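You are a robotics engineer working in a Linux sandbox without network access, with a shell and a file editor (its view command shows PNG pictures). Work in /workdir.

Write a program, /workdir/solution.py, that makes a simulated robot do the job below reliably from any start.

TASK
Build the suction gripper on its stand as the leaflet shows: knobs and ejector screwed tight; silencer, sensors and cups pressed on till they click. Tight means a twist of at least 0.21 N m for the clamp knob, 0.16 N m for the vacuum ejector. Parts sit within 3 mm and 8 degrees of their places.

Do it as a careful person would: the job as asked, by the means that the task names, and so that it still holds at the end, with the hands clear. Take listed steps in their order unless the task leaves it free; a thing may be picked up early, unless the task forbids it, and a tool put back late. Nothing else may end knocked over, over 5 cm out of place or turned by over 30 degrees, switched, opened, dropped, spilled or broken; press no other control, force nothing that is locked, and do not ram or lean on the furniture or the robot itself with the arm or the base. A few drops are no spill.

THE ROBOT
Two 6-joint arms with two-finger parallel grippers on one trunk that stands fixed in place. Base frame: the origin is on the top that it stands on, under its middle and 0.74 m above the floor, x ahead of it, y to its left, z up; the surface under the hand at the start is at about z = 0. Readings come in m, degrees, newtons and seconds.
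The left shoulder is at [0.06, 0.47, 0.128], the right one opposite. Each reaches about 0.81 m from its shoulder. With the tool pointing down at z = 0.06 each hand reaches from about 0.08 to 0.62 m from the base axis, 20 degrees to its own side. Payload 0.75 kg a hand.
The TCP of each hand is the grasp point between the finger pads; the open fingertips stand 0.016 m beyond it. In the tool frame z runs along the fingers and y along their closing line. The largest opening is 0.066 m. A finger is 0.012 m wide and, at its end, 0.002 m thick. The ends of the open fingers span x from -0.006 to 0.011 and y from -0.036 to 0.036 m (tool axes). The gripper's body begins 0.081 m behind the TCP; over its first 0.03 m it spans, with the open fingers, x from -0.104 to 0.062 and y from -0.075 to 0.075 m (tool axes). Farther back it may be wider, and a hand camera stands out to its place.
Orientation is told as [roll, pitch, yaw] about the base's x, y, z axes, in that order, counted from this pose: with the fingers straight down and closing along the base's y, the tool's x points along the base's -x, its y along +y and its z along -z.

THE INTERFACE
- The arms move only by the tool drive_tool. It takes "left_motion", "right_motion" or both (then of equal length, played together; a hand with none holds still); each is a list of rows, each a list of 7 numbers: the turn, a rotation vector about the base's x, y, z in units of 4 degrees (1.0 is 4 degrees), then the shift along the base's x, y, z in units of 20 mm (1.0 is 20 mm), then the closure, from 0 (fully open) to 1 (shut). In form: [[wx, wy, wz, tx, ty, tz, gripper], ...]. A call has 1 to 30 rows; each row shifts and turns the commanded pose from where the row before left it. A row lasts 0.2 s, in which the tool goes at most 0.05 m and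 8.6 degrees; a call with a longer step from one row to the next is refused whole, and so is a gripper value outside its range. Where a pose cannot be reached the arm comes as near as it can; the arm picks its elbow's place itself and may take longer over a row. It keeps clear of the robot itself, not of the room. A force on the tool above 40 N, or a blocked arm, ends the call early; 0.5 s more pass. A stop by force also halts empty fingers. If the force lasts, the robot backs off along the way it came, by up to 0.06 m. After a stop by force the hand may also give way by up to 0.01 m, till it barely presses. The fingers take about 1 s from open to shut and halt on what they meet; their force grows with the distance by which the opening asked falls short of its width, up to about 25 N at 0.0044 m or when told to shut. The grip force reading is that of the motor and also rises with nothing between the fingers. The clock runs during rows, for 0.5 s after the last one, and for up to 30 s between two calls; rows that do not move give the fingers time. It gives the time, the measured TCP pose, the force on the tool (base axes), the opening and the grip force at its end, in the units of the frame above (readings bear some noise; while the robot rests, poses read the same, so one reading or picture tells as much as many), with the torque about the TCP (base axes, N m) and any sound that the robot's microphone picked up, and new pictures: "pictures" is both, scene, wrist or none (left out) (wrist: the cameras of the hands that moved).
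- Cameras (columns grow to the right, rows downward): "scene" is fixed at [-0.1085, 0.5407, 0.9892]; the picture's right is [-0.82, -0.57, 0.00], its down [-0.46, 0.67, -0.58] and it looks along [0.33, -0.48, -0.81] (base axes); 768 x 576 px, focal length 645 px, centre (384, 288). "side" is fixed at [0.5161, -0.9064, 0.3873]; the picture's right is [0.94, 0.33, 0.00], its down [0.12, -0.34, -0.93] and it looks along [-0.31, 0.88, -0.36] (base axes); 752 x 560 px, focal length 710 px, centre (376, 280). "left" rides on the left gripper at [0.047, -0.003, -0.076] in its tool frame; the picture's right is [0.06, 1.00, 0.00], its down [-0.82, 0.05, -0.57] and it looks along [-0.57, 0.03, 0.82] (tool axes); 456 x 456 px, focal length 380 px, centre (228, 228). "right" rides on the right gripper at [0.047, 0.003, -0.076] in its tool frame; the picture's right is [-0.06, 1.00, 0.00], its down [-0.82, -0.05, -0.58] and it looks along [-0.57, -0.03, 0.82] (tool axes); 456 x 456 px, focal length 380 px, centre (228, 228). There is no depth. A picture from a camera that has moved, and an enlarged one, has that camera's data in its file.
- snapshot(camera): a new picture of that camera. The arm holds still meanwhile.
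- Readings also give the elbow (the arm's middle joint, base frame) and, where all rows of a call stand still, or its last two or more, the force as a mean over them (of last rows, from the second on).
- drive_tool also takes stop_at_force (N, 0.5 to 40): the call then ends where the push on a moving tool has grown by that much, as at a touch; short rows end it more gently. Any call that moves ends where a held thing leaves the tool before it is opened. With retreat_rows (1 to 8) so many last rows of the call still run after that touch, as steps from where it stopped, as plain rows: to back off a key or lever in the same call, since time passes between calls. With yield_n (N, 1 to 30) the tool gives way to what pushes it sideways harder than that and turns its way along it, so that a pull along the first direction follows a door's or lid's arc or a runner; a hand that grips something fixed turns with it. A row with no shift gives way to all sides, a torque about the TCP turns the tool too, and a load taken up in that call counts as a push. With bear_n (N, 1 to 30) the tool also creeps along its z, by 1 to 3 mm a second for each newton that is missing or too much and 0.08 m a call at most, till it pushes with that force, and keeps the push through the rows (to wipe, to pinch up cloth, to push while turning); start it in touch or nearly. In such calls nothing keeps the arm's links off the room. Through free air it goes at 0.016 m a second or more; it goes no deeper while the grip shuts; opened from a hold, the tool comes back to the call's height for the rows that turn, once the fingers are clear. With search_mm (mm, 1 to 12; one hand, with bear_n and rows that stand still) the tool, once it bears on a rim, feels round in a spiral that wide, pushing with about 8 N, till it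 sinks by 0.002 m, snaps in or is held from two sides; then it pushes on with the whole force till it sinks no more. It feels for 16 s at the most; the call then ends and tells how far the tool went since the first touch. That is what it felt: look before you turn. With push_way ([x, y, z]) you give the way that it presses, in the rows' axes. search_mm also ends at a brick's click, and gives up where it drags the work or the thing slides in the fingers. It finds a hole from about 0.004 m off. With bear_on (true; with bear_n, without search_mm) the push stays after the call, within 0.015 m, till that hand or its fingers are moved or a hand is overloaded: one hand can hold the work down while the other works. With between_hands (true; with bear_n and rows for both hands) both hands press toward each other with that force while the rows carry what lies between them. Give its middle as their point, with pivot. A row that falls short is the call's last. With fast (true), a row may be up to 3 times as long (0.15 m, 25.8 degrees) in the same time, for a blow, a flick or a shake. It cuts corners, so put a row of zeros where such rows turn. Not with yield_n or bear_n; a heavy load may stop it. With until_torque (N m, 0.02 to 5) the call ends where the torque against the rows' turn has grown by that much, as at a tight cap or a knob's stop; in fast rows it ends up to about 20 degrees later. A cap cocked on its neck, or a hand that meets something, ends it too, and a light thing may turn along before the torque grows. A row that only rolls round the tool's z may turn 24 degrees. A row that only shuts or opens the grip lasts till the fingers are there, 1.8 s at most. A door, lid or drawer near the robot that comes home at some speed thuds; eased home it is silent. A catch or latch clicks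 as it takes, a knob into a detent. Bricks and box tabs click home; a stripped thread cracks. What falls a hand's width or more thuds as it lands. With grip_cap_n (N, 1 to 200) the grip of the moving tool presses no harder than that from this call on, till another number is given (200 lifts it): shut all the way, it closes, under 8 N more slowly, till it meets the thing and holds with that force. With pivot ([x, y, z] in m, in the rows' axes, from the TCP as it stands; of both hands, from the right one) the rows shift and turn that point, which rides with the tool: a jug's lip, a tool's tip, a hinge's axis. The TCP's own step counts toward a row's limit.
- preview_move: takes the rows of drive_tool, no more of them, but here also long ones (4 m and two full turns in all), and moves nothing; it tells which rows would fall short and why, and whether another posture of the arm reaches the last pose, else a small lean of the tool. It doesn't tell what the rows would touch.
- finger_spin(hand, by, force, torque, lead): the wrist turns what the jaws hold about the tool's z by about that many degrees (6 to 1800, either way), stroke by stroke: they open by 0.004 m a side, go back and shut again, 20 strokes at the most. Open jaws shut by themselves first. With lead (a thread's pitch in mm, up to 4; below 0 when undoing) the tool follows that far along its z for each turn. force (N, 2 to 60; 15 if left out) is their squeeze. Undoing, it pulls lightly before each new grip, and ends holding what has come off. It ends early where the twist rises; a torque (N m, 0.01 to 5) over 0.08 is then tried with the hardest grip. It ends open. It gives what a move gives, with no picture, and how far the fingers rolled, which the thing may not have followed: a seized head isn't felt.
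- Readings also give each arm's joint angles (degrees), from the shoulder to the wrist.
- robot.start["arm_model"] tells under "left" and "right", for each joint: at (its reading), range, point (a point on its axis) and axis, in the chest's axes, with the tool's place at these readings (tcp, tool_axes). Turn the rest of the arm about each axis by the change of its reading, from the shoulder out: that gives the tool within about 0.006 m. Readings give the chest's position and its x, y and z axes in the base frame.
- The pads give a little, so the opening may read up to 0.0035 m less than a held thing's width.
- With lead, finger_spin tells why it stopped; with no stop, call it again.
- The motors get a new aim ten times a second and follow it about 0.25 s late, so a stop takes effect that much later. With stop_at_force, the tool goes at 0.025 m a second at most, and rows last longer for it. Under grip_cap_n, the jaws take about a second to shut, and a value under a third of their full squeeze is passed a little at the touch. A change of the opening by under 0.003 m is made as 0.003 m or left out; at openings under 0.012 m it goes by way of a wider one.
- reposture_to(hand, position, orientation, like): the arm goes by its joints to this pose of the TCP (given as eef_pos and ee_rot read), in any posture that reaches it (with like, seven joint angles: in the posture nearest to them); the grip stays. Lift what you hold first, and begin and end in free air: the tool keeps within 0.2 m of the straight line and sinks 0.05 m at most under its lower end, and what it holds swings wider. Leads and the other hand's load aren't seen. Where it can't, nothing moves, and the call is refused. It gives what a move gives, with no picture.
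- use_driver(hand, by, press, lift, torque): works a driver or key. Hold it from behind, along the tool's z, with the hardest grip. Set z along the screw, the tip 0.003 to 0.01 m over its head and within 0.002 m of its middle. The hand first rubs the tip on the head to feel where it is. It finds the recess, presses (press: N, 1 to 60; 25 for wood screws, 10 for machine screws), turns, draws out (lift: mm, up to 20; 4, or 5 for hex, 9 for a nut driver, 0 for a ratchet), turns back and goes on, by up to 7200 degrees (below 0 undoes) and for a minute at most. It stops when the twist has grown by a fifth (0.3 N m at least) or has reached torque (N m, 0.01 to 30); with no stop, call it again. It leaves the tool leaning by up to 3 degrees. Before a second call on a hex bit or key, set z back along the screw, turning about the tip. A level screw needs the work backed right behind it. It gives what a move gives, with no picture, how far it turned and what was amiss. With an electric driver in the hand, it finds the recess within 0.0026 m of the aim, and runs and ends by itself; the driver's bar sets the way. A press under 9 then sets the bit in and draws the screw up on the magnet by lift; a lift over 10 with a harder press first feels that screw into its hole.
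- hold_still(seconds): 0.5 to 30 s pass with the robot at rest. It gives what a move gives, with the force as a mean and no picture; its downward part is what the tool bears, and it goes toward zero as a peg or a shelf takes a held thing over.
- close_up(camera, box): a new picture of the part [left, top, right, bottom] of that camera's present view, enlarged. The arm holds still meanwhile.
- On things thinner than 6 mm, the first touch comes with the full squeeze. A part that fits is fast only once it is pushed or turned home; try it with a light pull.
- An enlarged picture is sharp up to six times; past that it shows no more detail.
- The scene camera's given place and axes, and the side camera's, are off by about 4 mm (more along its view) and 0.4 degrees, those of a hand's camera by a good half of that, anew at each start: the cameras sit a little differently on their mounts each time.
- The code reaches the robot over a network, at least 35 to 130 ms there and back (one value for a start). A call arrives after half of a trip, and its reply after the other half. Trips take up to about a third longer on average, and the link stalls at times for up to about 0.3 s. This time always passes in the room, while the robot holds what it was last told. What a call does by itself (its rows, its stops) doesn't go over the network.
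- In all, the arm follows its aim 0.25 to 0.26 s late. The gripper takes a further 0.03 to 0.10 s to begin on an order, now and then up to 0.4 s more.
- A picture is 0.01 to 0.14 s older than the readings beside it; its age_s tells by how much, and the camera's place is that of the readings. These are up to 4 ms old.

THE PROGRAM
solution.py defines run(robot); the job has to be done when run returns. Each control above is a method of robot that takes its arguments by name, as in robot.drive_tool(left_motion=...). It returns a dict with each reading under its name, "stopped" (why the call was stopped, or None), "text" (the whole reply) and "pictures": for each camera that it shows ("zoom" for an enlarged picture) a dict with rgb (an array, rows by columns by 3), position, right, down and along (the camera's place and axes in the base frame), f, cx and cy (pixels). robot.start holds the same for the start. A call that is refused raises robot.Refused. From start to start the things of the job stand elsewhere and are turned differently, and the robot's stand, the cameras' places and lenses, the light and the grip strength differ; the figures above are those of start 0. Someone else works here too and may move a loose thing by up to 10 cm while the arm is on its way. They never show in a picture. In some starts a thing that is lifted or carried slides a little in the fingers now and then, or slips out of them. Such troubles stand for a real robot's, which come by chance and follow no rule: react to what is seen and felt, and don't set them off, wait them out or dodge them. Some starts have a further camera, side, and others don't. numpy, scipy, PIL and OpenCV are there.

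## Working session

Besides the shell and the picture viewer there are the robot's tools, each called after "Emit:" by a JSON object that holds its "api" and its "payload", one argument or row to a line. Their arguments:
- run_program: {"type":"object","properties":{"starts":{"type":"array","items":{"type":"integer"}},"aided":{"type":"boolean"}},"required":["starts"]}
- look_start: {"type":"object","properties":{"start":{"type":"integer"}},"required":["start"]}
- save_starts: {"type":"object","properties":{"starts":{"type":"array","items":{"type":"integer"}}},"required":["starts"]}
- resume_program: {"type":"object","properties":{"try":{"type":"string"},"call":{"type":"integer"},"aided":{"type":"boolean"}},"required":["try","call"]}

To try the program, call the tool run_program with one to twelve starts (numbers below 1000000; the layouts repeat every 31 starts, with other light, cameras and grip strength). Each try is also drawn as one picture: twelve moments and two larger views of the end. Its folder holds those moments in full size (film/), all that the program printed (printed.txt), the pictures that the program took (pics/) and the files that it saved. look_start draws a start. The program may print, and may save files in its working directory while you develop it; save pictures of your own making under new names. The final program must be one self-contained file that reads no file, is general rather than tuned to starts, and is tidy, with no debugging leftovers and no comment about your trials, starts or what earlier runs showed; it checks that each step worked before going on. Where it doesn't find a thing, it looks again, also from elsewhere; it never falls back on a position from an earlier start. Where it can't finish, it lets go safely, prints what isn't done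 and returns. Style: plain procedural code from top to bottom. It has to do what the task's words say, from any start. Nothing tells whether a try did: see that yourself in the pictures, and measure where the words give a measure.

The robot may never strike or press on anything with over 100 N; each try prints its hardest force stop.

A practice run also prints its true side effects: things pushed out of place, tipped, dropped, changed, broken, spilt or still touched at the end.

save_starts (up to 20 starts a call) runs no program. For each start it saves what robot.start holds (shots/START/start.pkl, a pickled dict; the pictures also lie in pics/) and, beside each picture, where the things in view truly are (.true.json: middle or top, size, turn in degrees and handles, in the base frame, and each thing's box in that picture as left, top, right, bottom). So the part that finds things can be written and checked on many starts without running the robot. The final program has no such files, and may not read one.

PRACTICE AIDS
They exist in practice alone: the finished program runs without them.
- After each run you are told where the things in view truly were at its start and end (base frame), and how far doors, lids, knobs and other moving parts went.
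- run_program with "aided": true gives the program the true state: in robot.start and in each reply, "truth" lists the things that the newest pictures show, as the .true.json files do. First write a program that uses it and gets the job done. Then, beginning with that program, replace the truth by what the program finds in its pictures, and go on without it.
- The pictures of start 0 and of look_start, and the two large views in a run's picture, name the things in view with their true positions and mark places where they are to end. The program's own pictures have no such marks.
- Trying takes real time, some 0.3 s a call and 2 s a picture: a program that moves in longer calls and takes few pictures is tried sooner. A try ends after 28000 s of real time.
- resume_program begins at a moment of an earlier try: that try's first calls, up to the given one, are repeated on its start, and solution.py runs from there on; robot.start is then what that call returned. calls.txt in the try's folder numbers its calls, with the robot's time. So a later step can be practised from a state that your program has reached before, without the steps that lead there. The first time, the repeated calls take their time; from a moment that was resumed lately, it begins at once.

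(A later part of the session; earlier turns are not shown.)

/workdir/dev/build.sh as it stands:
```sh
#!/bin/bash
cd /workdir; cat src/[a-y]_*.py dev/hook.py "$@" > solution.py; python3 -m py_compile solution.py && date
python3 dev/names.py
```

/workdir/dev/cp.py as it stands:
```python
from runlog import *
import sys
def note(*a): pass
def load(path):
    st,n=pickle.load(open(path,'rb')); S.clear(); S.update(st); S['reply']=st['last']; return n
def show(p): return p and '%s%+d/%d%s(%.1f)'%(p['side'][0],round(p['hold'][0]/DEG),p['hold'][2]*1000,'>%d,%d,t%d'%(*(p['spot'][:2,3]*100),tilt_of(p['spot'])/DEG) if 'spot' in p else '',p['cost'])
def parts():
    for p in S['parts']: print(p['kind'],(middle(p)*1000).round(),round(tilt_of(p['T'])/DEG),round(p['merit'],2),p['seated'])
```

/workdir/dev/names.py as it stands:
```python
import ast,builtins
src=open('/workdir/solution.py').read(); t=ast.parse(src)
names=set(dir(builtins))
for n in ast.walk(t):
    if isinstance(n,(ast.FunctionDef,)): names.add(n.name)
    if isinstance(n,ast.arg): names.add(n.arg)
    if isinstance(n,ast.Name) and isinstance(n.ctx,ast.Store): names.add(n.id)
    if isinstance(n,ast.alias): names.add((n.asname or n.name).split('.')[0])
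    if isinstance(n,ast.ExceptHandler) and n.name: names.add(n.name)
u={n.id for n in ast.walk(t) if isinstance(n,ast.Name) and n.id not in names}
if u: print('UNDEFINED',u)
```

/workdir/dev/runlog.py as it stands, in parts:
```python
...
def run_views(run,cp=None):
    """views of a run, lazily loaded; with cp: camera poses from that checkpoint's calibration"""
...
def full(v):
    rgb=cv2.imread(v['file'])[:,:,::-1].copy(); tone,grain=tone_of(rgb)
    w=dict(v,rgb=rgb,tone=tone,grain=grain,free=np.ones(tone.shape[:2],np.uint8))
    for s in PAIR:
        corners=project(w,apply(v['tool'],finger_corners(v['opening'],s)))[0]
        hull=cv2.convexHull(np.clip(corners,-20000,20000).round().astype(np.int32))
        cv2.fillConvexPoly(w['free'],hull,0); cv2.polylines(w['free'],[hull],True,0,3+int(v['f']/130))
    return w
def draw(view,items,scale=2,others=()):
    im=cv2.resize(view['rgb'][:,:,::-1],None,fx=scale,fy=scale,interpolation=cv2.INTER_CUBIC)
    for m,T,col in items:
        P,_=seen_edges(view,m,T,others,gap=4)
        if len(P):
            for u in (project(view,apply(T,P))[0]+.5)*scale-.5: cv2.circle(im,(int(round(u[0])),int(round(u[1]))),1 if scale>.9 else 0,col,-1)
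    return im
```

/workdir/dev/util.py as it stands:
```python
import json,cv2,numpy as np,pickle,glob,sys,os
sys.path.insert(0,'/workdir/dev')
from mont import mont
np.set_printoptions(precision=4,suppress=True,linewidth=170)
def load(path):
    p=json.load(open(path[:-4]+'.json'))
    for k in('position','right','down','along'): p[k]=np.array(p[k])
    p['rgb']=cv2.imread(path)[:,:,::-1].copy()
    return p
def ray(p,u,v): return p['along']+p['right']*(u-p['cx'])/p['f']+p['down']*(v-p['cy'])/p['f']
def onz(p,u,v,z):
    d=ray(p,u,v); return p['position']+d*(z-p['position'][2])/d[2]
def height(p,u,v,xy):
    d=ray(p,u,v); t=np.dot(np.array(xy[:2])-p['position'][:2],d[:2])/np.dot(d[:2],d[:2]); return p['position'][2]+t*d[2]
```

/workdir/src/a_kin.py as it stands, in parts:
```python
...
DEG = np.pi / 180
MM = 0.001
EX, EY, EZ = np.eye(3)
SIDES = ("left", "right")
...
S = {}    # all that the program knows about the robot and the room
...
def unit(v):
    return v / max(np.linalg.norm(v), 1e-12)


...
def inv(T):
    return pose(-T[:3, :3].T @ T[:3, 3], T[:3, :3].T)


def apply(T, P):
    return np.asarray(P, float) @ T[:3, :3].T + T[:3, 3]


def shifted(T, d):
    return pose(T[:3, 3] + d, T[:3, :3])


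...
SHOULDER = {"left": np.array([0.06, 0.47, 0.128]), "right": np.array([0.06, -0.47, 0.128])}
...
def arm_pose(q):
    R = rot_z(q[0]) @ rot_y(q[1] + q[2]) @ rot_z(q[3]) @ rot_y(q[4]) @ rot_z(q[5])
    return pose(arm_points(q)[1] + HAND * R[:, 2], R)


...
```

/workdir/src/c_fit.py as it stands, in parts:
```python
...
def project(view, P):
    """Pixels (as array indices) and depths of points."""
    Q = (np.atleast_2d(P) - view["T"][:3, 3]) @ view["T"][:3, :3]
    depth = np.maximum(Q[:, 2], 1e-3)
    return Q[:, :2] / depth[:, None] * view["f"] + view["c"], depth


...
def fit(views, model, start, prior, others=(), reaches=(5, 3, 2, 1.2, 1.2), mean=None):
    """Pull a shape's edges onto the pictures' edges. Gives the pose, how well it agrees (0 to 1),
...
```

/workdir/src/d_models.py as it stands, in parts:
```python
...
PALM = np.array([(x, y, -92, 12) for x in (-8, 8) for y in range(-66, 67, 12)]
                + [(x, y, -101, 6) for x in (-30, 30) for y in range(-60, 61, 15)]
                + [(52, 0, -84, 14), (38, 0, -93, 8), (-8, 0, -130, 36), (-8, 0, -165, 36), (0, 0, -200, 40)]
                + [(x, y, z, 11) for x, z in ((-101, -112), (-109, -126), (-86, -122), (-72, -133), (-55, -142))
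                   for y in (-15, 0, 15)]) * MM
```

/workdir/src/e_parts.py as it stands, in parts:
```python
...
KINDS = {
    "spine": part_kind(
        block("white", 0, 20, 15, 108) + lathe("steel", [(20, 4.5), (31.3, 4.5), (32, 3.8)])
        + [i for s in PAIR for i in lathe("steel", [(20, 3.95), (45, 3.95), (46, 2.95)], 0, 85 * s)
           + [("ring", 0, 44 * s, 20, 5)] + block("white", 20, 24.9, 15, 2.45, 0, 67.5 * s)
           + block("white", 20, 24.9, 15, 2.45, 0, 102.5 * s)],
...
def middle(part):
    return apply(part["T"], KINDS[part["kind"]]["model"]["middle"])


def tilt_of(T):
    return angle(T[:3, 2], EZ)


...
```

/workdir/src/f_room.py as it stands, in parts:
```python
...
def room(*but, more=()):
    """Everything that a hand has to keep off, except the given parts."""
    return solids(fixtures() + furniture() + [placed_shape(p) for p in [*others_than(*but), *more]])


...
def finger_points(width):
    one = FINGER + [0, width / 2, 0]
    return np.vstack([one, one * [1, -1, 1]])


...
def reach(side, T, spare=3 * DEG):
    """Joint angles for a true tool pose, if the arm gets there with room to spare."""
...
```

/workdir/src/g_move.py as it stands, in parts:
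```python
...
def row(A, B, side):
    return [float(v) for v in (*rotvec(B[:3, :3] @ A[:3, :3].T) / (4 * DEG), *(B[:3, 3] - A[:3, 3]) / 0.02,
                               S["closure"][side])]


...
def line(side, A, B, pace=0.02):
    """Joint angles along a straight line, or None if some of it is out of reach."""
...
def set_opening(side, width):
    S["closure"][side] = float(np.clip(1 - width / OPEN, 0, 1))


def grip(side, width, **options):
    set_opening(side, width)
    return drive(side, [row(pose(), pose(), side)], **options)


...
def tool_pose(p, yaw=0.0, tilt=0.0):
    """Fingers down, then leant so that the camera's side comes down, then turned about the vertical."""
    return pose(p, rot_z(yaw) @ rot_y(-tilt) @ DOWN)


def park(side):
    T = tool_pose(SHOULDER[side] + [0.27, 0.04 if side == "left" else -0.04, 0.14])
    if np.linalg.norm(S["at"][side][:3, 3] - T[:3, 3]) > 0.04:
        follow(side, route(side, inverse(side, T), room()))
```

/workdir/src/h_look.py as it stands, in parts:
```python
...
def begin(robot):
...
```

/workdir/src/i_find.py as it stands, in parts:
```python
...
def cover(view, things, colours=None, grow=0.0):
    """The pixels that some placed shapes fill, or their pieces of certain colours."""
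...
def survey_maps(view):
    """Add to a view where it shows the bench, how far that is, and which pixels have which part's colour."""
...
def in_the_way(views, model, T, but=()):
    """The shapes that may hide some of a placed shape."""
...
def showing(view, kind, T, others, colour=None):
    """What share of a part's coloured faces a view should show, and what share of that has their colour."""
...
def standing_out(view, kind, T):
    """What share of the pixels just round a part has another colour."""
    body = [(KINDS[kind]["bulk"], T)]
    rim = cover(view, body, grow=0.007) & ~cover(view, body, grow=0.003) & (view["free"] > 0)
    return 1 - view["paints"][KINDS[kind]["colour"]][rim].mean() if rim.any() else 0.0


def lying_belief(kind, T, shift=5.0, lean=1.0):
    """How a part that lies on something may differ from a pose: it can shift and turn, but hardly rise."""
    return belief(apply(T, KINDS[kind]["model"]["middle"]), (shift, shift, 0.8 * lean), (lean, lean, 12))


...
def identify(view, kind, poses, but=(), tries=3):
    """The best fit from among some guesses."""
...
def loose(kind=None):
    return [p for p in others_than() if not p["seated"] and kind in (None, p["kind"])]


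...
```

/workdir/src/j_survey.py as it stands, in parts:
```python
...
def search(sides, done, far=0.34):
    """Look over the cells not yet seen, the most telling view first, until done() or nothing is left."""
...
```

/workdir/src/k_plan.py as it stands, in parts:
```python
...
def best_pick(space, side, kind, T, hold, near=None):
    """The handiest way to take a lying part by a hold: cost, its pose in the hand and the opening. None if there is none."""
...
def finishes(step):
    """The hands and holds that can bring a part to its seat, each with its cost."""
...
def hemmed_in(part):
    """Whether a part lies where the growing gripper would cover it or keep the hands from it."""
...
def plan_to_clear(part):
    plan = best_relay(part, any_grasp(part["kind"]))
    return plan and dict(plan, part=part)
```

```bash
cd /workdir; cat > dev/t5.py <<'E'
from runlog import *
import re
D=pickle.load(open('runs/014_start12/prev.pkl','rb'))
o=[]
for side,q,w,t in D:
    T=arm_pose(q); r=np.hypot(*T[:2,3]); u=unit(T[:3,3]*[1,1,0])
    if T[2,2]<-0.999 and w==0.045: o.append((round(abs(T[:3,1]@u),1),round(r,3),round(T[:3,0]@u,1),float(re.search(r'short by ([0-9.]+)',t).group(1)) if 'body' in t else 0))
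for x in sorted(o): print(*x,end=' | ')
E
python3 dev/t5.py
```

```text
0.0 0.12 -1.0 0.094 | 0.0 0.123 -1.0 0.091 | 0.0 0.153 -1.0 0.005 | 0.0 0.174 -1.0 0 | 0.1 0.124 -1.0 0.083 | 0.1 0.176 -1.0 0 | 0.2 0.132 1.0 0.06 | 0.2 0.141 1.0 0.029 | 0.2 0.157 -1.0 0.009 | 0.2 0.188 1.0 0 | 0.2 0.195 -1.0 0 | 0.3 0.134 1.0 0.044 | 0.3 0.137 -1.0 0.035 | 0.3 0.143 0.9 0.043 | 0.3 0.147 -0.9 0.006 | 0.3 0.19 -0.9 0 | 0.3 0.199 -1.0 0 | 0.3 0.199 -0.9 0 | 0.4 0.156 -0.9 0.006 | 0.5 0.11 -0.9 0.095 | 0.5 0.129 0.9 0.055 | 0.5 0.131 -0.9 0.096 | 0.5 0.154 0.9 0.015 | 0.5 0.156 0.9 0.03 | 0.5 0.168 0.8 0 | 0.5 0.173 0.8 0 | 0.5 0.181 0.9 0 | 0.5 0.197 0.9 0 | 0.6 0.125 -0.8 0.092 | 0.6 0.128 0.8 0.095 | 0.6 0.173 0.8 0 | 0.6 0.174 0.8 0 | 0.6 0.177 -0.8 0 | 0.7 0.11 -0.7 0.096 | 0.7 0.125 -0.8 0.095 | 0.7 0.129 0.7 0.091 | 0.7 0.131 0.7 0.069 | 0.7 0.144 -0.8 0.074 | 0.7 0.16 -0.7 0.038 | 0.7 0.166 0.7 0 | 0.7 0.194 0.7 0 | 0.7 0.196 -0.7 0 | 0.8 0.115 -0.6 0.096 | 0.8 0.136 0.6 0.09 | 0.8 0.142 -0.7 0.09 | 0.8 0.154 0.5 0.046 | 0.8 0.159 -0.7 0.037 | 0.8 0.16 0.6 0.046 | 0.8 0.16 0.6 0.047 | 0.8 0.167 -0.7 0.035 | 0.8 0.182 0.6 0 | 0.8 0.196 0.7 0 | 0.9 0.129 -0.4 0.096 | 0.9 0.134 0.4 0.074 | 0.9 0.138 0.3 0.074 | 0.9 0.155 -0.5 0.052 | 0.9 0.16 -0.5 0.023 | 0.9 0.17 -0.3 0.005 | 0.9 0.176 -0.5 0 | 0.9 0.18 0.5 0 | 0.9 0.181 0.5 0 | 0.9 0.185 -0.3 0 | 0.9 0.196 -0.4 0 | 0.9 0.199 0.5 0 | 0.9 0.199 0.5 0 | 1.0 0.112 -0.0 0.092 | 1.0 0.119 0.1 0.097 | 1.0 0.12 -0.0 0.095 | 1.0 0.129 -0.3 0.094 | 1.0 0.132 0.1 0.081 | 1.0 0.133 -0.3 0.096 | 1.0 0.143 -0.2 0.084 | 1.0 0.148 0.3 0.062 | 1.0 0.155 0.1 0.062 | 1.0 0.16 -0.2 0.044 | 1.0 0.161 0.2 0.026 | 1.0 0.162 -0.3 0.051 | 1.0 0.162 -0.0 0.006 | 1.0 0.164 0.0 0.04 | 1.0 0.18 -0.1 0.005 | 1.0 0.183 0.1 0 | 1.0 0.184 -0.3 0 | 1.0 0.189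 0.2 0 | 1.0 0.19 -0.2 0 | 1.0 0.198 -0.1 0 | 
```

```bash
cd /workdir; cat > dev/t5.py <<'E'
from runlog import *
import re
D=pickle.load(open('runs/014_start12/prev.pkl','rb'))
im=np.full((900,1500,3),255,np.uint8)
for k,(H) in enumerate((0.085,)):
  for side,q,w,t in D:
    bad='body' in t; sh=float(re.search(r'short by ([0-9.]+)',t).group(1)) if bad else 0
    T=shifted(arm_pose(q),EZ*(0.128+sh)); P=apply(T,np.vstack([finger_points(w)]))
    Pm=apply(T,PALM[:,:3]); 
    P=P[P[:,2]<H]
    if len(P)==0 or sh>0.08: continue
    i=np.hypot(P[:,0],P[:,1]).argmin(); p=P[i]
    col=(0,160,0) if not bad else (0,0,255) if T[2,2]<-0.999 else (255,0,0)
    cv2.circle(im,(int(100+p[0]*4000),int(760-abs(p[1])*4000)),3,col,-1)
    cv2.circle(im,(int(800+np.hypot(*p[:2])*4000-200),int(800-p[2]*8000)),3,col,-1)
for r in (0.1,0.12,0.14): cv2.circle(im,(100,760),int(r*4000),(0,0,0),1); cv2.line(im,(int(600+r*4000),0),(int(600+r*4000),900),(0,0,0))
cv2.imwrite('tmp/a.png',cv2.resize(im,None,fx=.7,fy=.7,interpolation=cv2.INTER_AREA))
E
python3 dev/t5.py
```

```text
(no output)
```

View /workdir/tmp/a.png

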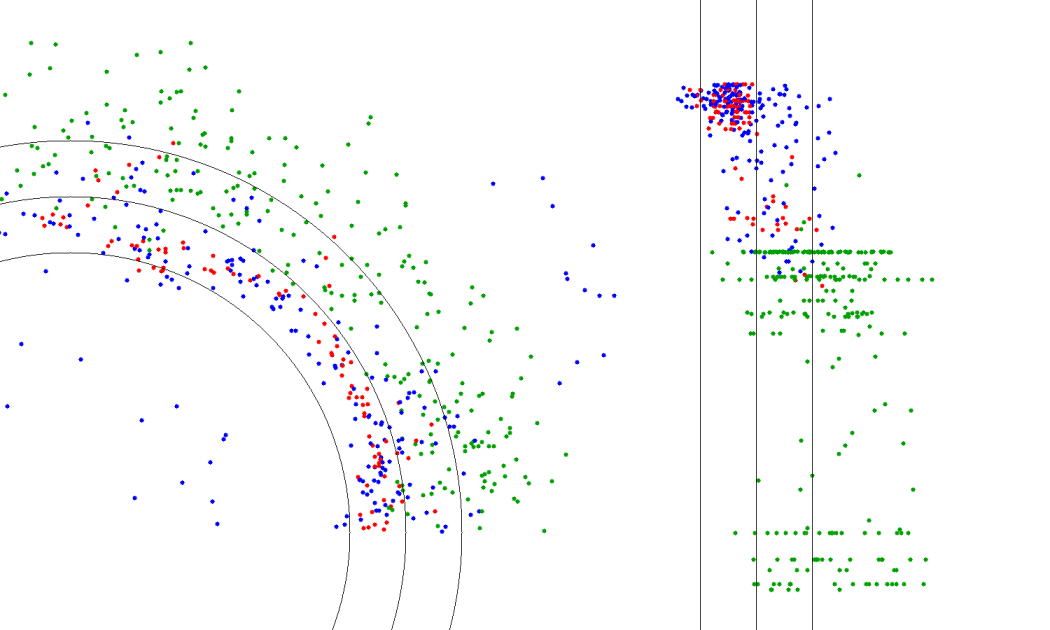

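```bash
cd /workdir; cat > dev/exp8.py <<'E'
def run(robot):
  try:
    begin(robot); side='right'
    park(side)
    for actual in (0.066,0.02):
      grip(side,actual)
      for asked in (0.066,0.02):
       for yaw,r in ((90,.15),(90,.165),(-90,.165),(0,.13)):
        T=tool_pose(SHOULDER[side]*[1,1,0]+[r,0,0.005],yaw*DEG,0); q=reach(side,T); up=reach(side,shifted(T,0.12*EZ)); set_opening(side,asked)
        here=S['q'][side]; Ts=[arm_pose(here+s*(up-here)) for s in np.linspace(0,1,7)]+[arm_pose(q)]
        t=robot.preview_move(**{side+'_motion':[row(A,B,side) for A,B in zip(Ts,Ts[1:])]})['text']
        note(actual,asked,yaw,r,t[30:110])
  except Exception: note(_tb.format_exc())
E
bash dev/build.sh dev/exp8.py; cat > dev/t1.py <<'E'
from cp import *
load('runs/012_start4/cp_468.pkl'); parts(); print(S['stand'][:3,3])
print([(round(c,2),s,round(h[0]/DEG)) for c,s,h in finishes(6)])
E
python3 dev/t1.py; sed -n '/STEP 6/,$p' runs/012_start4/notes.txt | head
```

```text
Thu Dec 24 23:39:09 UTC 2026
cross arm [272.  30.  82.] 0 0.91 True
cross arm [270. 199.  81.] 0 0.84 True
knob [271. 200.  79.] 1 0.7 True
spring [395.  88.  13.] 0 0.91 False
spine [271. 115.  59.] 0 0.62 True
cup [ 291. -225.   26.] 0 0.95 False
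sensor [146. -20.   8.] 90 0.64 False
sensor [ 456. -100.    7.] 90 0.81 False
spring [ 394. -226.   13.] 0 0.94 False
spring [ 434. -287.   13.] 0 0.95 False
spring [ 453. -213.   13.] 1 0.96 False
cup [ 161. -337.   12.] 0 0.98 False
cup [160.  53.  13.] 59 0.72 False
ejector [271. 115.  76.] 0 0.77 True
knob [271.  31.  78.] 1 0.83 True
silencer [297. 174.  21.] 90 0.49 False
[0.271  0.1154 0.    ]
[(np.float64(0.55), 'left', 0), (np.float64(1.08), 'left', 20), (np.float64(1.08), 'left', -20), (np.float64(1.29), 'right', -20), (np.float64(1.35), 'left', 0), (np.float64(1.36), 'right', 20), (np.float64(1.86), 'left', 45), (np.float64(1.88), 'left', 20), (np.float64(1.88), 'left', -20), (np.float64(1.94), 'right', -45), (np.float64(1.98), 'right', 45), (np.float64(2.0), 'left', -45), (np.float64(2.05), 'left', 52), (np.float64(2.1), 'right', -20), (np.float64(2.16), 'right', 20), (np.float64(2.16), 'right', -52), (np.float64(2.17), 'right', 52), (np.float64(2.21), 'left', -52), (np.float64(2.33), 'left', 60), (np.float64(2.41), 'right', -60), (np.float64(2.42), 'right', 60), (np.float64(2.43), 'left', -60), (np.float64(2.66), 'left', 45), (np.float64(2.74), 'right', -45), (np.float64(2.78), 'right', 45), (np.float64(2.8), 'left', -45), (np.float64(2.85), 'left', 52), (np.float64(2.96), 'right', -52), (np.float64(2.97), 'right', 52), (np.float64(3.01), 'left', -52), (np.float64(3.12), 'left', 60), (np.float64(3.22), 'right', -60), (np.float64(3.23), 'left', -60), (np.float64(3.23), 'right', 60)]
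 434  811.2 === STEP 6 silencer cpu 29.366
 468  915.8 TROUBLE no hand can take the silencer
 468  915.8 TROUBLE no hand can take the silencer
 468  915.8 TROUBLE no hand can take the silencer
 468  915.8 Traceback (most recent call last):
  File "solution.py", line 2021, in run
    build(step)
    ~~~~~^^^^^^
  File "solution.py", line 1982, in build
    raise RuntimeError("the %s could not be built in" % STEPS[step][0])
```

Emit:
{"api": "run_program", "payload": {
  "starts": [12]
}}

```text
start 12: the program ran to its end; ended at 5 s after 19 calls; force stops 0; side effects: none; picture: runs/015_start12/film.png
truly, at the start (base frame, m): tool spine middle [0.123, 0.277, 0.023], turned -42.0 degrees; cross arm middle [0.418, 0.16, 0.025], turned -109.0 degrees; stem spring middle [0.177, -0.457, 0.013], turned 130.0 degrees; stem spring middle [0.206, -0.193, 0.013], turned 135.0 degrees; cross arm middle [0.43, 0.388, 0.025], turned -168.0 degrees; stem spring middle [0.445, -0.329, 0.013], turned 130.0 degrees; stem spring middle [0.166, -0.392, 0.013], turned 146.0 degrees; clamp knob middle [0.195, 0.104, 0.01], turned 102.0 degrees; pan sensor middle [0.312, -0.19, 0.008], turned -131.0 degrees; suction cup middle [0.284, -0.294, 0.026], turned 94.0 degrees; suction cup middle [0.359, -0.071, 0.024], turned 89.0 degrees; clamp knob middle [0.456, 0.266, 0.01], turned 86.0 degrees; pan sensor middle [0.485, -0.318, 0.008], turned 119.0 degrees; suction cup middle [0.165, -0.339, 0.012], turned 98.0 degrees; suction cup middle [0.206, -0.277, 0.012], turned -49.0 degrees; vacuum ejector middle [0.351, -0.257, 0.028], turned -15.0 degrees
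truly, at the end (base frame, m): tool spine middle [0.123, 0.277, 0.023], turned -42.0 degrees; cross arm middle [0.418, 0.16, 0.025], turned -109.0 degrees; stem spring middle [0.177, -0.457, 0.013], turned 130.0 degrees; stem spring middle [0.206, -0.193, 0.013], turned 135.0 degrees; cross arm middle [0.43, 0.388, 0.025], turned -168.0 degrees; stem spring middle [0.445, -0.329, 0.013], turned 130.0 degrees; stem spring middle [0.166, -0.392, 0.013], turned 146.0 degrees; clamp knob middle [0.195, 0.104, 0.01], turned 102.0 degrees; pan sensor middle [0.312, -0.19, 0.008], turned -131.0 degrees; suction cup middle [0.284, -0.294, 0.026], turned 94.0 degrees; suction cup middle [0.359, -0.071, 0.024], turned 89.0 degrees; clamp knob middle [0.456, 0.266, 0.01], turned 86.0 degrees; pan sensor middle [0.485, -0.318, 0.008], turned 119.0 degrees; suction cup middle [0.165, -0.339, 0.012], turned 98.0 degrees; suction cup middle [0.206, -0.277, 0.012], turned -49.0 degrees; vacuum ejector middle [0.351, -0.257, 0.028], turned -15.0 degrees
```

```bash
cd /workdir; cat runs/015_start12/notes.txt; python3 dev/mont.py 2>&1 | tail -1; cat dev/mont.py | head -20
```

```text
   2    2.4 0.066 0.066 90 0.15 ow 7 (row 7: the arm would meet the robot's body; short by 0.085 m and 0.0 degre
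   2    2.4 0.066 0.066 90 0.165 ow 7 (row 7: the arm would meet the robot's body; short by 0.051 m and 0.0 degre
   2    2.4 0.066 0.066 -90 0.165 ow 7 (row 7: the arm would meet the robot's body; short by 0.05 m and 0.0 degree
   2    2.4 0.066 0.066 0 0.13 ow 7 (row 7: the arm would meet the robot's body; short by 0.044 m and 0.0 degre
   2    2.4 0.066 0.02 90 0.15 ow 7 (row 7: the arm would meet the robot's body; short by 0.085 m and 0.0 degre
   2    2.4 0.066 0.02 90 0.165 ow 7 (row 7: the arm would meet the robot's body; short by 0.051 m and 0.0 degre
   2    2.4 0.066 0.02 -90 0.165 ow 7 (row 7: the arm would meet the robot's body; short by 0.05 m and 0.0 degree
   2    2.4 0.066 0.02 0 0.13 ow 7 (row 7: the arm would meet the robot's body; short by 0.044 m and 0.0 degre
   3    4.3 0.02 0.066 90 0.15 ow 7 (row 7: the arm would meet the robot's body; short by 0.008 m and 0.0 degre
   3    4.3 0.02 0.066 90 0.165 ow 7 (row 7: the arm would meet the robot's body; short by 0.008 m and 0.0 degre
   3    4.3 0.02 0.066 -90 0.165 ow 7 (row 7: the arm would meet the robot's body; short by 0.008 m and 0.0 degre
   3    4.3 0.02 0.066 0 0.13 ow 7 (row 7: the arm would meet the robot's body; short by 0.047 m and 0.0 degre
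   3    4.3 0.02 0.02 90 0.15 ow 7 (row 7: the arm would meet the robot's body; short by 0.008 m and 0.0 degre
   3    4.3 0.02 0.02 90 0.165 ow 7 (row 7: the arm would meet the robot's body; short by 0.008 m and 0.0 degre
   3    4.3 0.02 0.02 -90 0.165 ow 7 (row 7: the arm would meet the robot's body; short by 0.008 m and 0.0 degre
   3    4.3 0.02 0.02 0 0.13 ow 7 (row 7: the arm would meet the robot's body; short by 0.047 m and 0.0 degre
IndexError: list index out of range
import sys,cv2,numpy as np
def mont(files,cols,out,scale=1.0,labels=None):
    ims=[cv2.imread(f) if isinstance(f,str) else f for f in files]
    ims=[i if i is not None else np.zeros((50,50,3),np.uint8) for i in ims]
    if scale!=1: ims=[cv2.resize(i,None,fx=scale,fy=scale,interpolation=cv2.INTER_AREA if scale<1 else cv2.INTER_CUBIC) for i in ims]
    h=max(i.shape[0] for i in ims);w=max(i.shape[1] for i in ims)
    rows=(len(ims)+cols-1)//cols
    M=np.zeros((rows*h,cols*w,3),np.uint8)
    for k,i in enumerate(ims):
        r,c=divmod(k,cols);M[r*h:r*h+i.shape[0],c*w:c*w+i.shape[1]]=i
        if labels is not None: cv2.putText(M,str(labels[k]),(c*w+4,r*h+16),0,0.55,(0,255,255),2)
    cv2.imwrite(out,M)
if __name__=='__main__':
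    fs=sys.argv[4:]
    mont(fs,int(sys.argv[2]),sys.argv[1],float(sys.argv[3]),[f.split('/')[-1][:-4] for f in fs])
```

```bash
cd /workdir; cat > dev/t3.py <<'E'
from runlog import *
import re
from scipy.optimize import least_squares
D=pickle.load(open('runs/014_start12/prev.pkl','rb'))+[(d[0],d[1],0.066,d[3]) for s in (0,1) for d in pickle.load(open('runs/013_start%d/prev.pkl'%s,'rb')) if np.hypot(*arm_pose(d[1])[:2,3])<0.25 and 'in reach' in d[3]]
D=[d for d in D if 'in reach' in d[3] or ('row 7 (row 7' in d[3] and 'body' in d[3] and float(re.search(r'short by ([0-9.]+)',d[3]).group(1))>0.014)]
b=np.array(['body' in d[3] for d in D])
Ts=np.array([shifted(arm_pose(d[1]),EZ*(0.128+(float(re.search(r'short by ([0-9.]+)',d[3]).group(1)) if k else 0))) for d,k in zip(D,b)]); W=np.array([d[2] for d in D])
F=np.array([apply(T,finger_points(w)) for T,w in zip(Ts,W)]); Pm=np.array([apply(T,PALM[:,:3]) for T in Ts])
def sd(P,x):
    o=np.stack([np.hypot(P[...,0],P[...,1])-x[0],P[...,2]-x[1]],-1); return np.linalg.norm(np.maximum(o,0),axis=-1)+np.minimum(o.max(-1),0)
def gaps(x): return np.minimum(sd(F,x).min(1)-x[2],(sd(Pm,x)-PALM[:,3]).min(1)-x[3])
def f(x): g=gaps(x); return np.where(b,g,np.minimum(g,0))/MM
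for x0 in ([.1,.075,.01,.01],[.11,.084,.001,.001]):
    r=least_squares(f,x0,loss='soft_l1',f_scale=2,x_scale=.01); e=f(r.x)
    print(round(r.cost),r.x.round(4),np.percentile(e[b],[0,2,10,50,90,95,98,100]).round(1),np.sort(e[~b])[:8].round(1))
for x in ([.112,.085,0,0],[.104,.077,0.008,0.008]):
  e=f(np.array(x)); print(np.percentile(e[b],[0,2,10,50,90,95,98,100]).round(1),np.sort(e[~b])[:8].round(1))
for i in np.argsort(-e*b)[:10]: print(e[i].round(),(D[i][1]/DEG).round(),W[i],Ts[i][2,3].round(3),(sd(F,x).min(1)[i]).round(3),(sd(Pm,x)-PALM[:,3]).min(1)[i].round(3))
E
python3 dev/t3.py; cat > dev/t1.py <<'E'
from cp import *
load('runs/012_start4/cp_39.pkl')
p=loose('silencer')[0]; print(apply(inv(S['stand']),middle(p)),p['T'][:3,2],hemmed_in(p),show(plan_to_clear(p)))
for side in SIDES:
  print([(round(h[0]/DEG),best_pick(room(),side,'silencer',p['T'],h) is not None) for h in KINDS['silencer']['holds']])
import pickle
E
python3 dev/t1.py; grep -n silencer runs/012_start4/notes.txt; ls runs/012_start4/film
```

```text
2245 [ 0.4607  0.4322 -0.3487 -0.3471] [-9.4 -6.9 -4.3  0.5  4.9  9.9 19.9 30.3] [-14.  -10.1  -8.3  -7.7  -7.6  -7.5  -6.9  -6.6]
2245 [ 0.1377  0.1092 -0.0258 -0.0241] [-9.4 -6.9 -4.3  0.5  4.9  9.9 19.9 30.3] [-14.  -10.1  -8.3  -7.7  -7.6  -7.4  -6.9  -6.6]
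[-11.   -8.   -5.3  -0.6   5.2   9.6  19.9  35.7] [-12.4 -10.   -7.6  -7.5  -6.5  -5.7  -5.5  -5.3]
[-11.   -8.   -5.1   0.3   6.7  11.7  20.7  37.8] [-12.4 -10.   -7.5  -6.5  -5.3  -5.2  -4.7  -4.6]
38.0 [-25.  -7. 170.  53.  54.  19.] 0.028 0.126 0.046 0.046
33.0 [-16. -32. 174.  53.  20.  99.] 0.028 0.095 0.041 0.053
33.0 [156.  -8. 171. -61.  51. 159.] 0.045 0.121 0.041 0.053
27.0 [-29. -30. 173. -57.  23. -89.] 0.045 0.087 0.035 0.045
27.0 [ 49. -33. 175. -53.  24. -93.] 0.066 0.093 0.035 0.051
24.0 [ 54. -25. 164.   7.  26. 161.] 0.066 0.051 0.032 0.045
23.0 [  46.  -33.  169.   -9.   30. -155.] 0.028 0.089 0.031 0.083
23.0 [-64.  -4. 166.  44.  57.  18.] 0.066 0.12 0.031 0.045
21.0 [  18.  -26.  165.   -6.   27. -164.] 0.066 0.046 0.029 0.04
21.0 [ 104.  -47.  174.   -4.   39. -169.] 0.066 0.118 0.029 0.112
[0.028  0.0587 0.0206] [-0.4497  0.8932 -0.0001] True l+90/3>40,22,t90(9.9)
[(-20, False), (-20, False), (0, False), (0, False), (20, False), (20, False), (-135, False), (-135, False), (-90, True), (-90, True), (-60, False), (-60, False), (-52, False), (-52, False), (-45, False), (-45, False), (45, False), (45, False), (52, False), (52, False), (60, False), (60, False), (90, True), (90, True), (135, False), (135, False)]
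[(-20, False), (-20, False), (0, False), (0, False), (20, False), (20, False), (-135, False), (-135, False), (-90, False), (-90, False), (-60, False), (-60, False), (-52, False), (-52, False), (-45, False), (-45, False), (45, False), (45, False), (52, False), (52, False), (60, False), (60, False), (90, False), (90, False), (135, False), (135, False)]
15:  39  123.3 silencer [298.5, 174.56, 20.57] 90.004 0.821
238: 434  811.2 === STEP 6 silencer cpu 29.366
239: 468  915.8 TROUBLE no hand can take the silencer
240: 468  915.8 TROUBLE no hand can take the silencer
241: 468  915.8 TROUBLE no hand can take the silencer
248:RuntimeError: the silencer could not be built in
00_0s.png
01_36s.png
02_72s.png
03_107s.png
04_153s.png
05_215s.png
06_266s.png
07_394s.png
08_547s.png
09_676s.png
10_789s.png
11_916s.png
```

```bash
cd /workdir; cat > dev/drops.py <<'E'
# parts that left the list between consecutive views, with a crop of the view that dropped them
from runlog import *
import sys
ims=[]
for run in sys.argv[1:]:
    V=run_views('runs/'+run)
    for a,b in zip(V,V[1:]):
        for p in a['parts']:
            if not any(q['kind']==p['kind'] and (np.linalg.norm(middle(q)-middle(p))<0.02 or 'in_hand' in q) for q in b['parts']) and 'in_hand' not in p:
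                print(run,a['n'],p['kind'],(middle(p)*1000).round(),round(tilt_of(p['T'])/DEG),round(p['merit'],2))
                w=full(a); im=draw(w,[(KINDS[p['kind']]['model'],p['T'],(255,0,255))],2); u,v=(project(w,middle(p))[0][0]*2).astype(int).clip(110,800)
                im=im[v-110:v+110,u-110:u+110].copy(); cv2.putText(im,'%s %d %s'%(run[4:],a['n'],p['kind']),(2,14),0,.45,(0,255,255),1); ims.append(im)
ims+=[0*ims[0]]*(-len(ims)%7); cv2.imwrite('tmp/a.png',np.vstack([np.hstack(ims[i:i+7]) for i in range(0,len(ims),7)]))
E
python3 dev/drops.py 012_start4 012_start1 012_start2 012_start3
```

```text
012_start4 27 ejector [435. 173.  13.] 90 0.46
012_start4 27 silencer [298. 175.  21.] 90 0.42
012_start4 29 silencer [300. 173.  21.] 90 0.63
012_start4 32 knob [342. 534.  10.] 0 0.72
012_start4 41 silencer [298. 175.  21.] 90 0.82
012_start4 54 cup [261.  69.  24.] 3 0.98
012_start4 67 cup [253.  -3.  24.] 1 0.99
012_start4 97 cup [261.  69.  24.] 1 0.97
012_start4 117 knob [340. 533.  10.] 0 0.79
012_start4 249 silencer [298. 175.  21.] 90 0.44
012_start4 257 silencer [298. 175.  24.] 180 0.42
012_start1 9 silencer [336.  21.  21.] 90 0.41
012_start1 36 silencer [ 97. 251.   9.] 90 0.42
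012_start1 40 cross arm [378. 223.  25.] 0 0.41
012_start1 44 cross arm [417. 127.  26.] 0 0.54
012_start1 49 silencer [343.  17.  21.] 90 0.91
012_start1 61 cup [362. -82.  24.] 0 1.0
012_start1 82 spine [ 93. 174.  23.] 0 0.43
012_start1 343 silencer [ 253. -137.   21.] 90 0.4
012_start1 453 silencer [ 251. -137.   21.] 90 0.43
012_start2 9 knob [365. 169.  10.] 0 0.42
012_start2 30 sensor [ 350. -123.    7.] 90 0.54
012_start2 31 silencer [ 216. -221.   22.] 90 0.51
012_start2 34 silencer [353. 450.   8.] 90 0.42
012_start2 34 silencer [308. 442.   8.] 90 0.56
012_start2 34 knob [498. 419.  15.] 90 0.47
012_start2 39 cross arm [275. 102.  37.] 0 0.4
012_start2 50 sensor [ 373. -140.    7.] 90 0.55
012_start2 62 cup [254.  59.  24.] 1 0.99
012_start2 115 knob [356. 174.  10.] 0 0.77
012_start2 129 cup [255.  59.  24.] 1 0.98
012_start3 34 silencer [144. 218.   8.] 90 0.42
012_start3 34 silencer [182. 207.   9.] 90 0.46
012_start3 34 silencer [ 81. 219.   9.] 90 0.44
012_start3 69 spine [108. 211.  23.] 0 0.82
```

View /workdir/tmp/a.png

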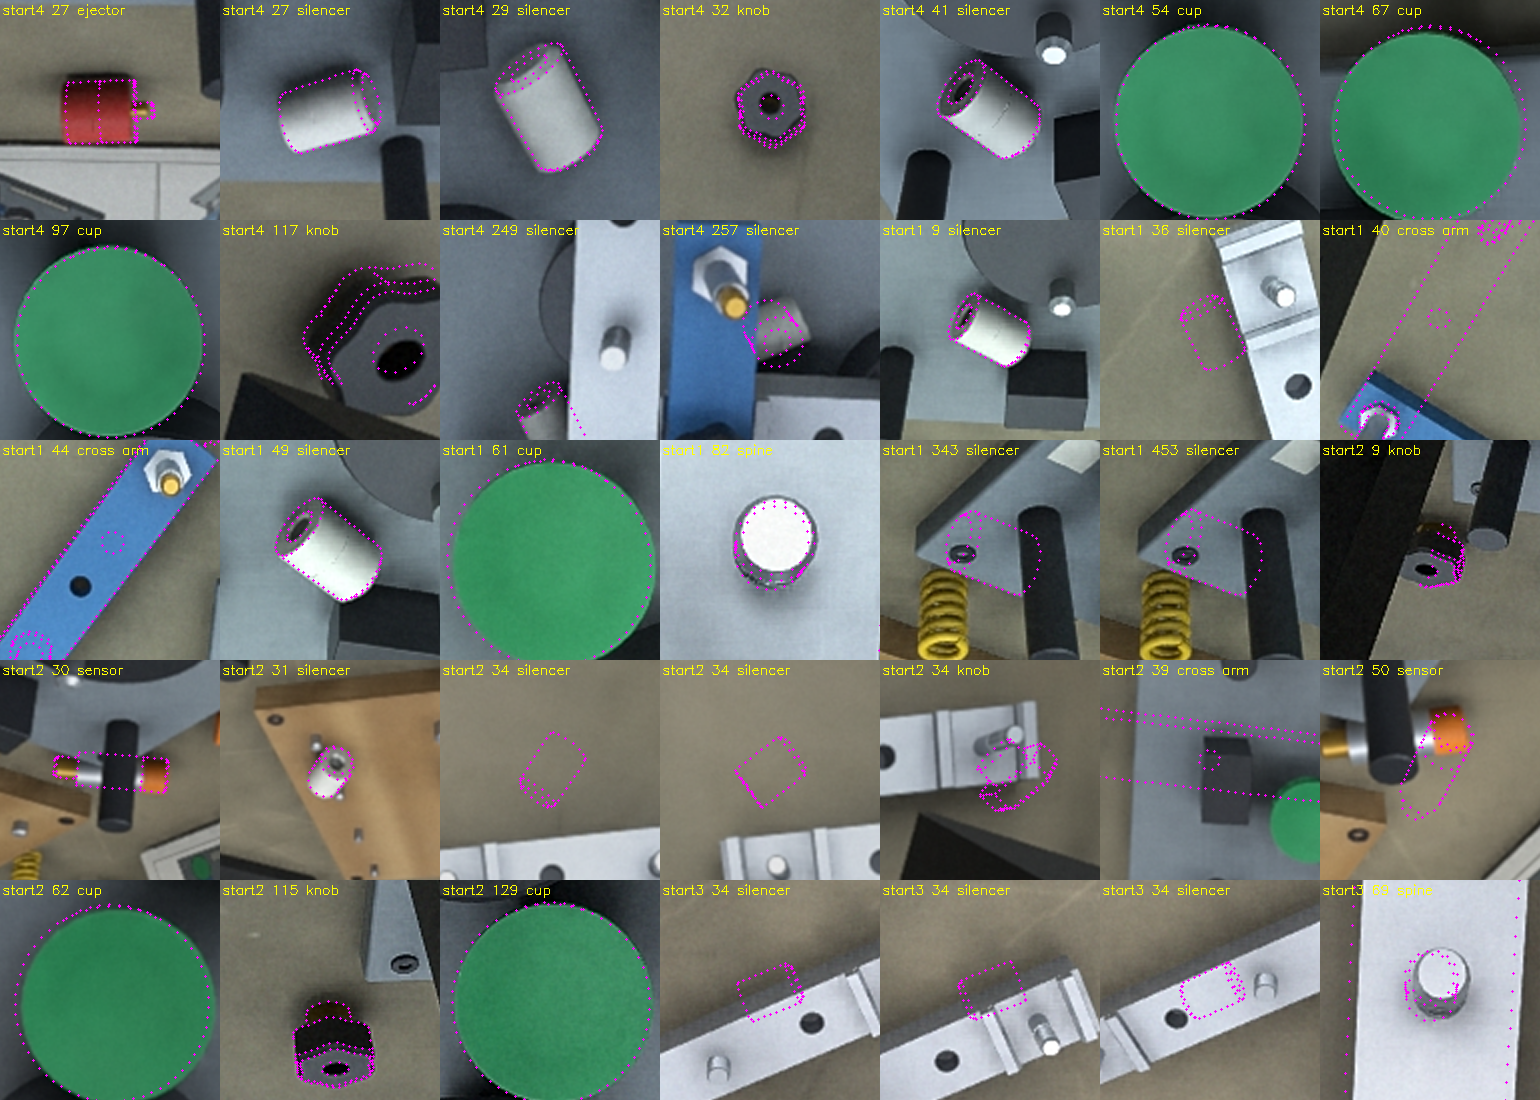

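```bash
cd /workdir; cat > dev/t6.py <<'E'
from cp import *
for run,cp,cases in (('012_start4','cp_39',[(27,'ejector'),(27,'silencer'),(29,'silencer'),(32,'knob'),(41,'silencer'),(117,'knob')]),('012_start1','cp_47',[(9,'silencer'),(49,'silencer'),(82,'spine'),(343,'silencer')]),('012_start2','cp_49',[(9,'knob'),(30,'sensor'),(31,'silencer'),(115,'knob')]),('012_start3','cp_34',[(69,'spine')])):
    load('runs/%s/%s.pkl'%(run,cp)); V=run_views('runs/'+run); print(run,S['balance'])
    for n,kind in cases:
        i=[k for k,v in enumerate(V) if v['n']==n][0]; a,b=V[i],V[i+1]; S['parts']=a['parts']; S.update(a['fx']); S['held']=dict(left=None,right=None)
        p=[p for p in a['parts'] if p['kind']==kind and not any(q['kind']==kind and np.linalg.norm(middle(q)-middle(p))<0.02 for q in b['parts'])][0]
        w=full(a); survey_maps(w); others=in_the_way([w],KINDS[kind]['model'],p['T'],[p])
        ag=identify(w,kind,[p['T']],[p]); T=ag['T']
        f=fit([w],KINDS[kind]['model'],T,lying_belief(kind,T),others)
        m=cover(w,[(KINDS[kind]['bulk'],T)],(KINDS[kind]['colour'],))&(w['free']>0); rgb=w['rgb'][m]/255*S['balance'].get(a['side'],1)
        print(n,kind,'show',np.round(showing(w,kind,p['T'],others),2),np.round(showing(w,kind,T,others),2),'merit %.2f agree %.2f n %d out %.2f'%(ag['merit'],f[1],f[2],standing_out(w,kind,T)),'brass',np.round(showing(w,kind,T,others,'brass'),2) if kind in('knob','sensor','ejector') else '',np.percentile(rgb,[15,50,85],axis=0).round(2).tolist())
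E
python3 dev/t6.py
```

```text
012_start4 {'right': array([1.0914, 1.0475, 1.0281], dtype=float32), 'left': array([1.0707, 1.0378, 0.9969], dtype=float32)}
27 ejector show [0.84 0.34] [0.95 0.39] merit 0.30 agree 0.65 n 94 out 1.00 brass [1.   0.16] [[0.18, 0.08, 0.06], [0.45, 0.17, 0.15], [0.71, 0.29, 0.27]]
27 silencer show [1.   0.22] [1.   0.31] merit 0.34 agree 0.70 n 54 out 1.00 brass  [[0.26, 0.26, 0.26], [0.59, 0.6, 0.59], [0.88, 0.89, 0.87]]
29 silencer show [1.   0.37] [1.   0.27] merit 0.29 agree 0.68 n 69 out 1.00 brass  [[0.43, 0.45, 0.45], [0.65, 0.66, 0.65], [0.73, 0.74, 0.73]]
32 knob show [1.   0.39] [1.   0.45] merit 0.57 agree 0.78 n 108 out 0.98 brass [0. 0.] [[0.23, 0.23, 0.22], [0.37, 0.38, 0.39], [0.4, 0.41, 0.41]]
41 silencer show [1.  0.3] [1.   0.27] merit 0.36 agree 0.84 n 64 out 1.00 brass  [[0.23, 0.24, 0.25], [0.51, 0.53, 0.52], [0.84, 0.86, 0.85]]
117 knob show [0.71 0.41] [0.62 0.53] merit 0.45 agree 0.63 n 89 out 0.78 brass [0. 0.] [[0.1, 0.1, 0.08], [0.32, 0.33, 0.31], [0.39, 0.41, 0.42]]
012_start1 {'right': array([0.9553, 0.9109, 0.9328], dtype=float32), 'left': array([0.8379, 0.7976, 0.7784], dtype=float32)}
9 silencer show [1.   0.28] [1.   0.25] merit 0.31 agree 0.78 n 53 out 1.00 brass  [[0.29, 0.3, 0.3], [0.58, 0.6, 0.59], [0.89, 0.89, 0.88]]
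49 silencer show [1.  0.3] [1.   0.27] merit 0.36 agree 0.85 n 70 out 1.00 brass  [[0.32, 0.33, 0.33], [0.66, 0.66, 0.66], [0.91, 0.9, 0.9]]
82 spine show [0.22 0.  ] [0.22 0.  ] merit 0.00 agree 0.74 n 232 out 1.00 brass  [[0.39, 0.42, 0.43], [0.51, 0.53, 0.55], [0.66, 0.68, 0.69]]
343 silencer show [0.97 0.  ] [1. 0.] merit 0.00 agree 0.31 n 45 out 1.00 brass  [[0.2, 0.21, 0.22], [0.37, 0.41, 0.42], [0.4, 0.43, 0.45]]
012_start2 {'right': array([1.1421, 1.1176, 1.1148], dtype=float32), 'left': array([1.1235, 1.1224, 1.1231], dtype=float32)}
9 knob show [0.62 0.25] [0.62 0.25] merit 0.26 agree 0.80 n 62 out 0.77 brass [0.67 1.  ] [[0.07, 0.07, 0.06], [0.21, 0.22, 0.23], [0.41, 0.41, 0.42]]
30 sensor show [1.   0.44] [1.   0.38] merit 0.45 agree 0.83 n 52 out 1.00 brass [0.96 0.43] [[0.29, 0.18, 0.07], [0.63, 0.43, 0.23], [0.87, 0.53, 0.36]]
31 silencer show [1.  0.3] [1.   0.45] merit 0.45 agree 0.66 n 29 out 0.97 brass  [[0.55, 0.52, 0.48], [0.68, 0.66, 0.62], [0.98, 0.99, 0.96]]
115 knob show [1.   0.33] [1.   0.33] merit 0.47 agree 0.88 n 115 out 0.87 brass [1.   0.75] [[0.08, 0.08, 0.08], [0.21, 0.21, 0.21], [0.45, 0.47, 0.47]]
012_start3 {'right': array([0.9994, 1.0158, 1.0362], dtype=float32), 'left': array([1.013 , 1.0158, 1.0054], dtype=float32)}
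69 spine show [0.52 0.21] [0.52 0.21] merit 0.21 agree 0.79 n 311 out 1.00 brass  [[0.4, 0.42, 0.44], [0.79, 0.82, 0.85], [0.86, 0.88, 0.91]]
```

```bash
cd /workdir; cat dev/det3.py dev/det1.py dev/util.py; for r in runs/00[5-9]* runs/012*; do echo $r $(ls $r | grep cp_ | sort -t_ -k2 -n | head -1); done
```

```text
from det1 import *
import sys
def gauge(parts,things):
    A=[];B=[]
    for p in parts:
        c=middle(p); m=[t for t in things if NAMES[t['name']]==p['kind'] and np.linalg.norm(np.array(t['centre'])-c)<.025]
        if m and p['merit']>.6: A.append(m[0]['centre'][:2]); B.append(c[:2])
    A=np.array(A);B=np.array(B); a=A-A.mean(0); b=B-B.mean(0)
    th=np.arctan2((a[:,0]*b[:,1]-a[:,1]*b[:,0]).sum(),(a*b).sum()); R=rot_z(th)
    return pose(np.r_[B.mean(0),0]-R@np.r_[A.mean(0),0],R)
def crop(w,p,size=150):
    m=KINDS[p['kind']]['model']; im=draw(w,[(m,p['T'],(255,0,255))],scale=3)
    u,d=project(w,middle(p)); r=int(max(m['radius']*1.5,.03)*w['f']/d[0]*3); u=(u[0]*3).astype(int)
    im=cv2.copyMakeBorder(im,r,r,r,r,cv2.BORDER_CONSTANT)[max(u[1],0):u[1]+2*r,max(u[0],0):u[0]+2*r]
    im=cv2.resize(im,(size,size),interpolation=cv2.INTER_AREA)
    cv2.putText(im,'%s %.2f t%d n%d'%(p['kind'][:3],p['merit'],tilt_of(p['T'])/DEG,w['n']),(2,12),0,.4,(0,255,255),1); return im
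def replay(run,want=()):
    st=pickle.load(open(sorted(glob.glob(run+'/cp_*'))[0],'rb'))[0]; S.clear(); S.update(st); S['balance']={}; S['parts']=[]; tiles=[]
    t0=time.time(); n=0
    for v in run_views(run):
        if v['f']>500: continue
        v['tool']=forward(v['side'],v['q']+S['offsets'][v['side']]); v['T']=v['tool']@S['mount'][v['side']]
        w=full(v); before=[(p,p['T']) for p in S['parts']]; detect(w); n+=1
        for p in S['parts']:
            if p['kind'] in want and not any(p is b and p['T'] is T for b,T in before): tiles.append(crop(w,p))
    things=truth_of(int(run.split('start')[1])); G=gauge(S['parts'],things)
    things=[dict(t,centre=apply(G,t['centre']).round(4).tolist()) for t in things]
    print(run,'%.2f s/view'%((time.time()-t0)/n),'gauge',(G[:2,3]*1000).round(),(rotvec(G)[2]/DEG).round(2),'; '.join(compare(S['parts'],things,verbose=False)),'| low:',[(p['kind'],round(float(p['merit']),2)) for p in S['parts'] if p['merit']<.6])
    return tiles
if __name__=='__main__':
    rows=[replay(r,sys.argv[2].split(',')) for r in sorted(glob.glob('runs/%s_*'%sys.argv[1]))]
    n=min(12,max(map(len,rows))); blank=np.zeros((150,150,3),np.uint8)
    cv2.imwrite('tmp/det.png',np.vstack([np.hstack((r+[blank]*n)[:n]) for r in rows]))
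from runlog import *
NAMES={'tool spine':'spine','cross arm':'cross arm','clamp knob':'knob','vacuum ejector':'ejector','exhaust silencer':'silencer','pan sensor':'sensor','stem spring':'spring','suction cup':'cup'}
def truth_of(start): return json.load(open('shots/%d/pics/000_scene.true.json'%(start%31)))['things']
def compare(parts,things,verbose=True):
    left=list(things); out=[]
    for p in sorted(parts,key=lambda p:p['kind']):
        c=middle(p); m=[t for t in left if NAMES[t['name']]==p['kind'] and np.linalg.norm(np.array(t['centre'])-c)<.02]
        if m:
            t=min(m,key=lambda t:np.linalg.norm(np.array(t['centre'])-c)); left.remove(t)
            ax=p['T'][:3,2]; dy=wrap(np.arctan2(ax[1],ax[0])-(t['yaw']+180)*DEG)/DEG if t['tilt']==90 else 0
            bad=abs(tilt_of(p['T'])/DEG-t['tilt'])>10 or np.linalg.norm(c-t['centre'])>.008
            if bad or verbose: out.append('%s%s %s t%d/%d dy%d m%.2f'%('BAD ' if bad else '',p['kind'],np.round((c-t['centre'])*1000).astype(int),tilt_of(p['T'])/DEG,t['tilt'],dy,p['merit']))
        else: out.append('EXTRA %s %s t%d m%.2f'%(p['kind'],np.round(c*1000).astype(int),tilt_of(p['T'])/DEG,p['merit']))
    return out+['MISSING %s %s t%d'%(t['name'],t['centre'],t['tilt']) for t in left]
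if __name__=='__main__':
  for run,cp,start in(('runs/006_start1','cp_70.pkl',1),('runs/006_start7','cp_71.pkl',7)):
    st=pickle.load(open(run+'/'+cp,'rb'))[0]; S.clear(); S.update(st); S['balance']={}; S['x']=np.r_[S['x'][:18],np.zeros(5),S['x'][18:],np.zeros(5)]
    S.update(calibrated(S['x'])); S['sightings']=[s for s,l in pickle.load(open('tmp/sight.pkl','rb'))[start==1][1]]; calibrate()
    t0=time.time(); n=0
    for v in run_views(run):
        if v['f']>400: continue
        v['tool']=forward(v['side'],v['q']+S['offsets'][v['side']]); v['T']=v['tool']@S['mount'][v['side']]; v['arms']={**S['q'],v['side']:v['q']}
        w=full(v); before=list(S['parts']); detect(w); n+=1
        new=[p for p in S['parts'] if all(p is not b for b in before)]; gone=[p for p in before if all(p is not b for b in S['parts'])]
        if new or gone: print(v['n'],'+',[(p['kind'],round(float(p['merit']),2),int(tilt_of(p['T'])/DEG)) for p in new],'-',[p['kind'] for p in gone])
    print((time.time()-t0)/n,'s/view'); print('\n'.join(compare(S['parts'],truth_of(start))))
import json,cv2,numpy as np,pickle,glob,sys,os
sys.path.insert(0,'/workdir/dev')
from mont import mont
np.set_printoptions(precision=4,suppress=True,linewidth=170)
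def load(path):
    p=json.load(open(path[:-4]+'.json'))
    for k in('position','right','down','along'): p[k]=np.array(p[k])
    p['rgb']=cv2.imread(path)[:,:,::-1].copy()
    return p
def ray(p,u,v): return p['along']+p['right']*(u-p['cx'])/p['f']+p['down']*(v-p['cy'])/p['f']
def onz(p,u,v,z):
    d=ray(p,u,v); return p['position']+d*(z-p['position'][2])/d[2]
def height(p,u,v,xy):
    d=ray(p,u,v); t=np.dot(np.array(xy[:2])-p['position'][:2],d[:2])/np.dot(d[:2],d[:2]); return p['position'][2]+t*d[2]
runs/005_start0
runs/005_start1
runs/005_start8
runs/006_start1 cp_70.pkl
runs/006_start7 cp_71.pkl
runs/007_start0 cp_47.pkl
runs/007_start15 cp_48.pkl
runs/007_start2 cp_50.pkl
runs/007_start24 cp_47.pkl
runs/007_start27 cp_44.pkl
runs/007_start3 cp_45.pkl
runs/008_start0 cp_49.pkl
runs/008_start11 cp_50.pkl
runs/008_start4 cp_43.pkl
runs/009_start0
runs/009_start4
runs/012_start1 cp_47.pkl
runs/012_start2 cp_49.pkl
runs/012_start3 cp_34.pkl
runs/012_start4 cp_39.pkl
```

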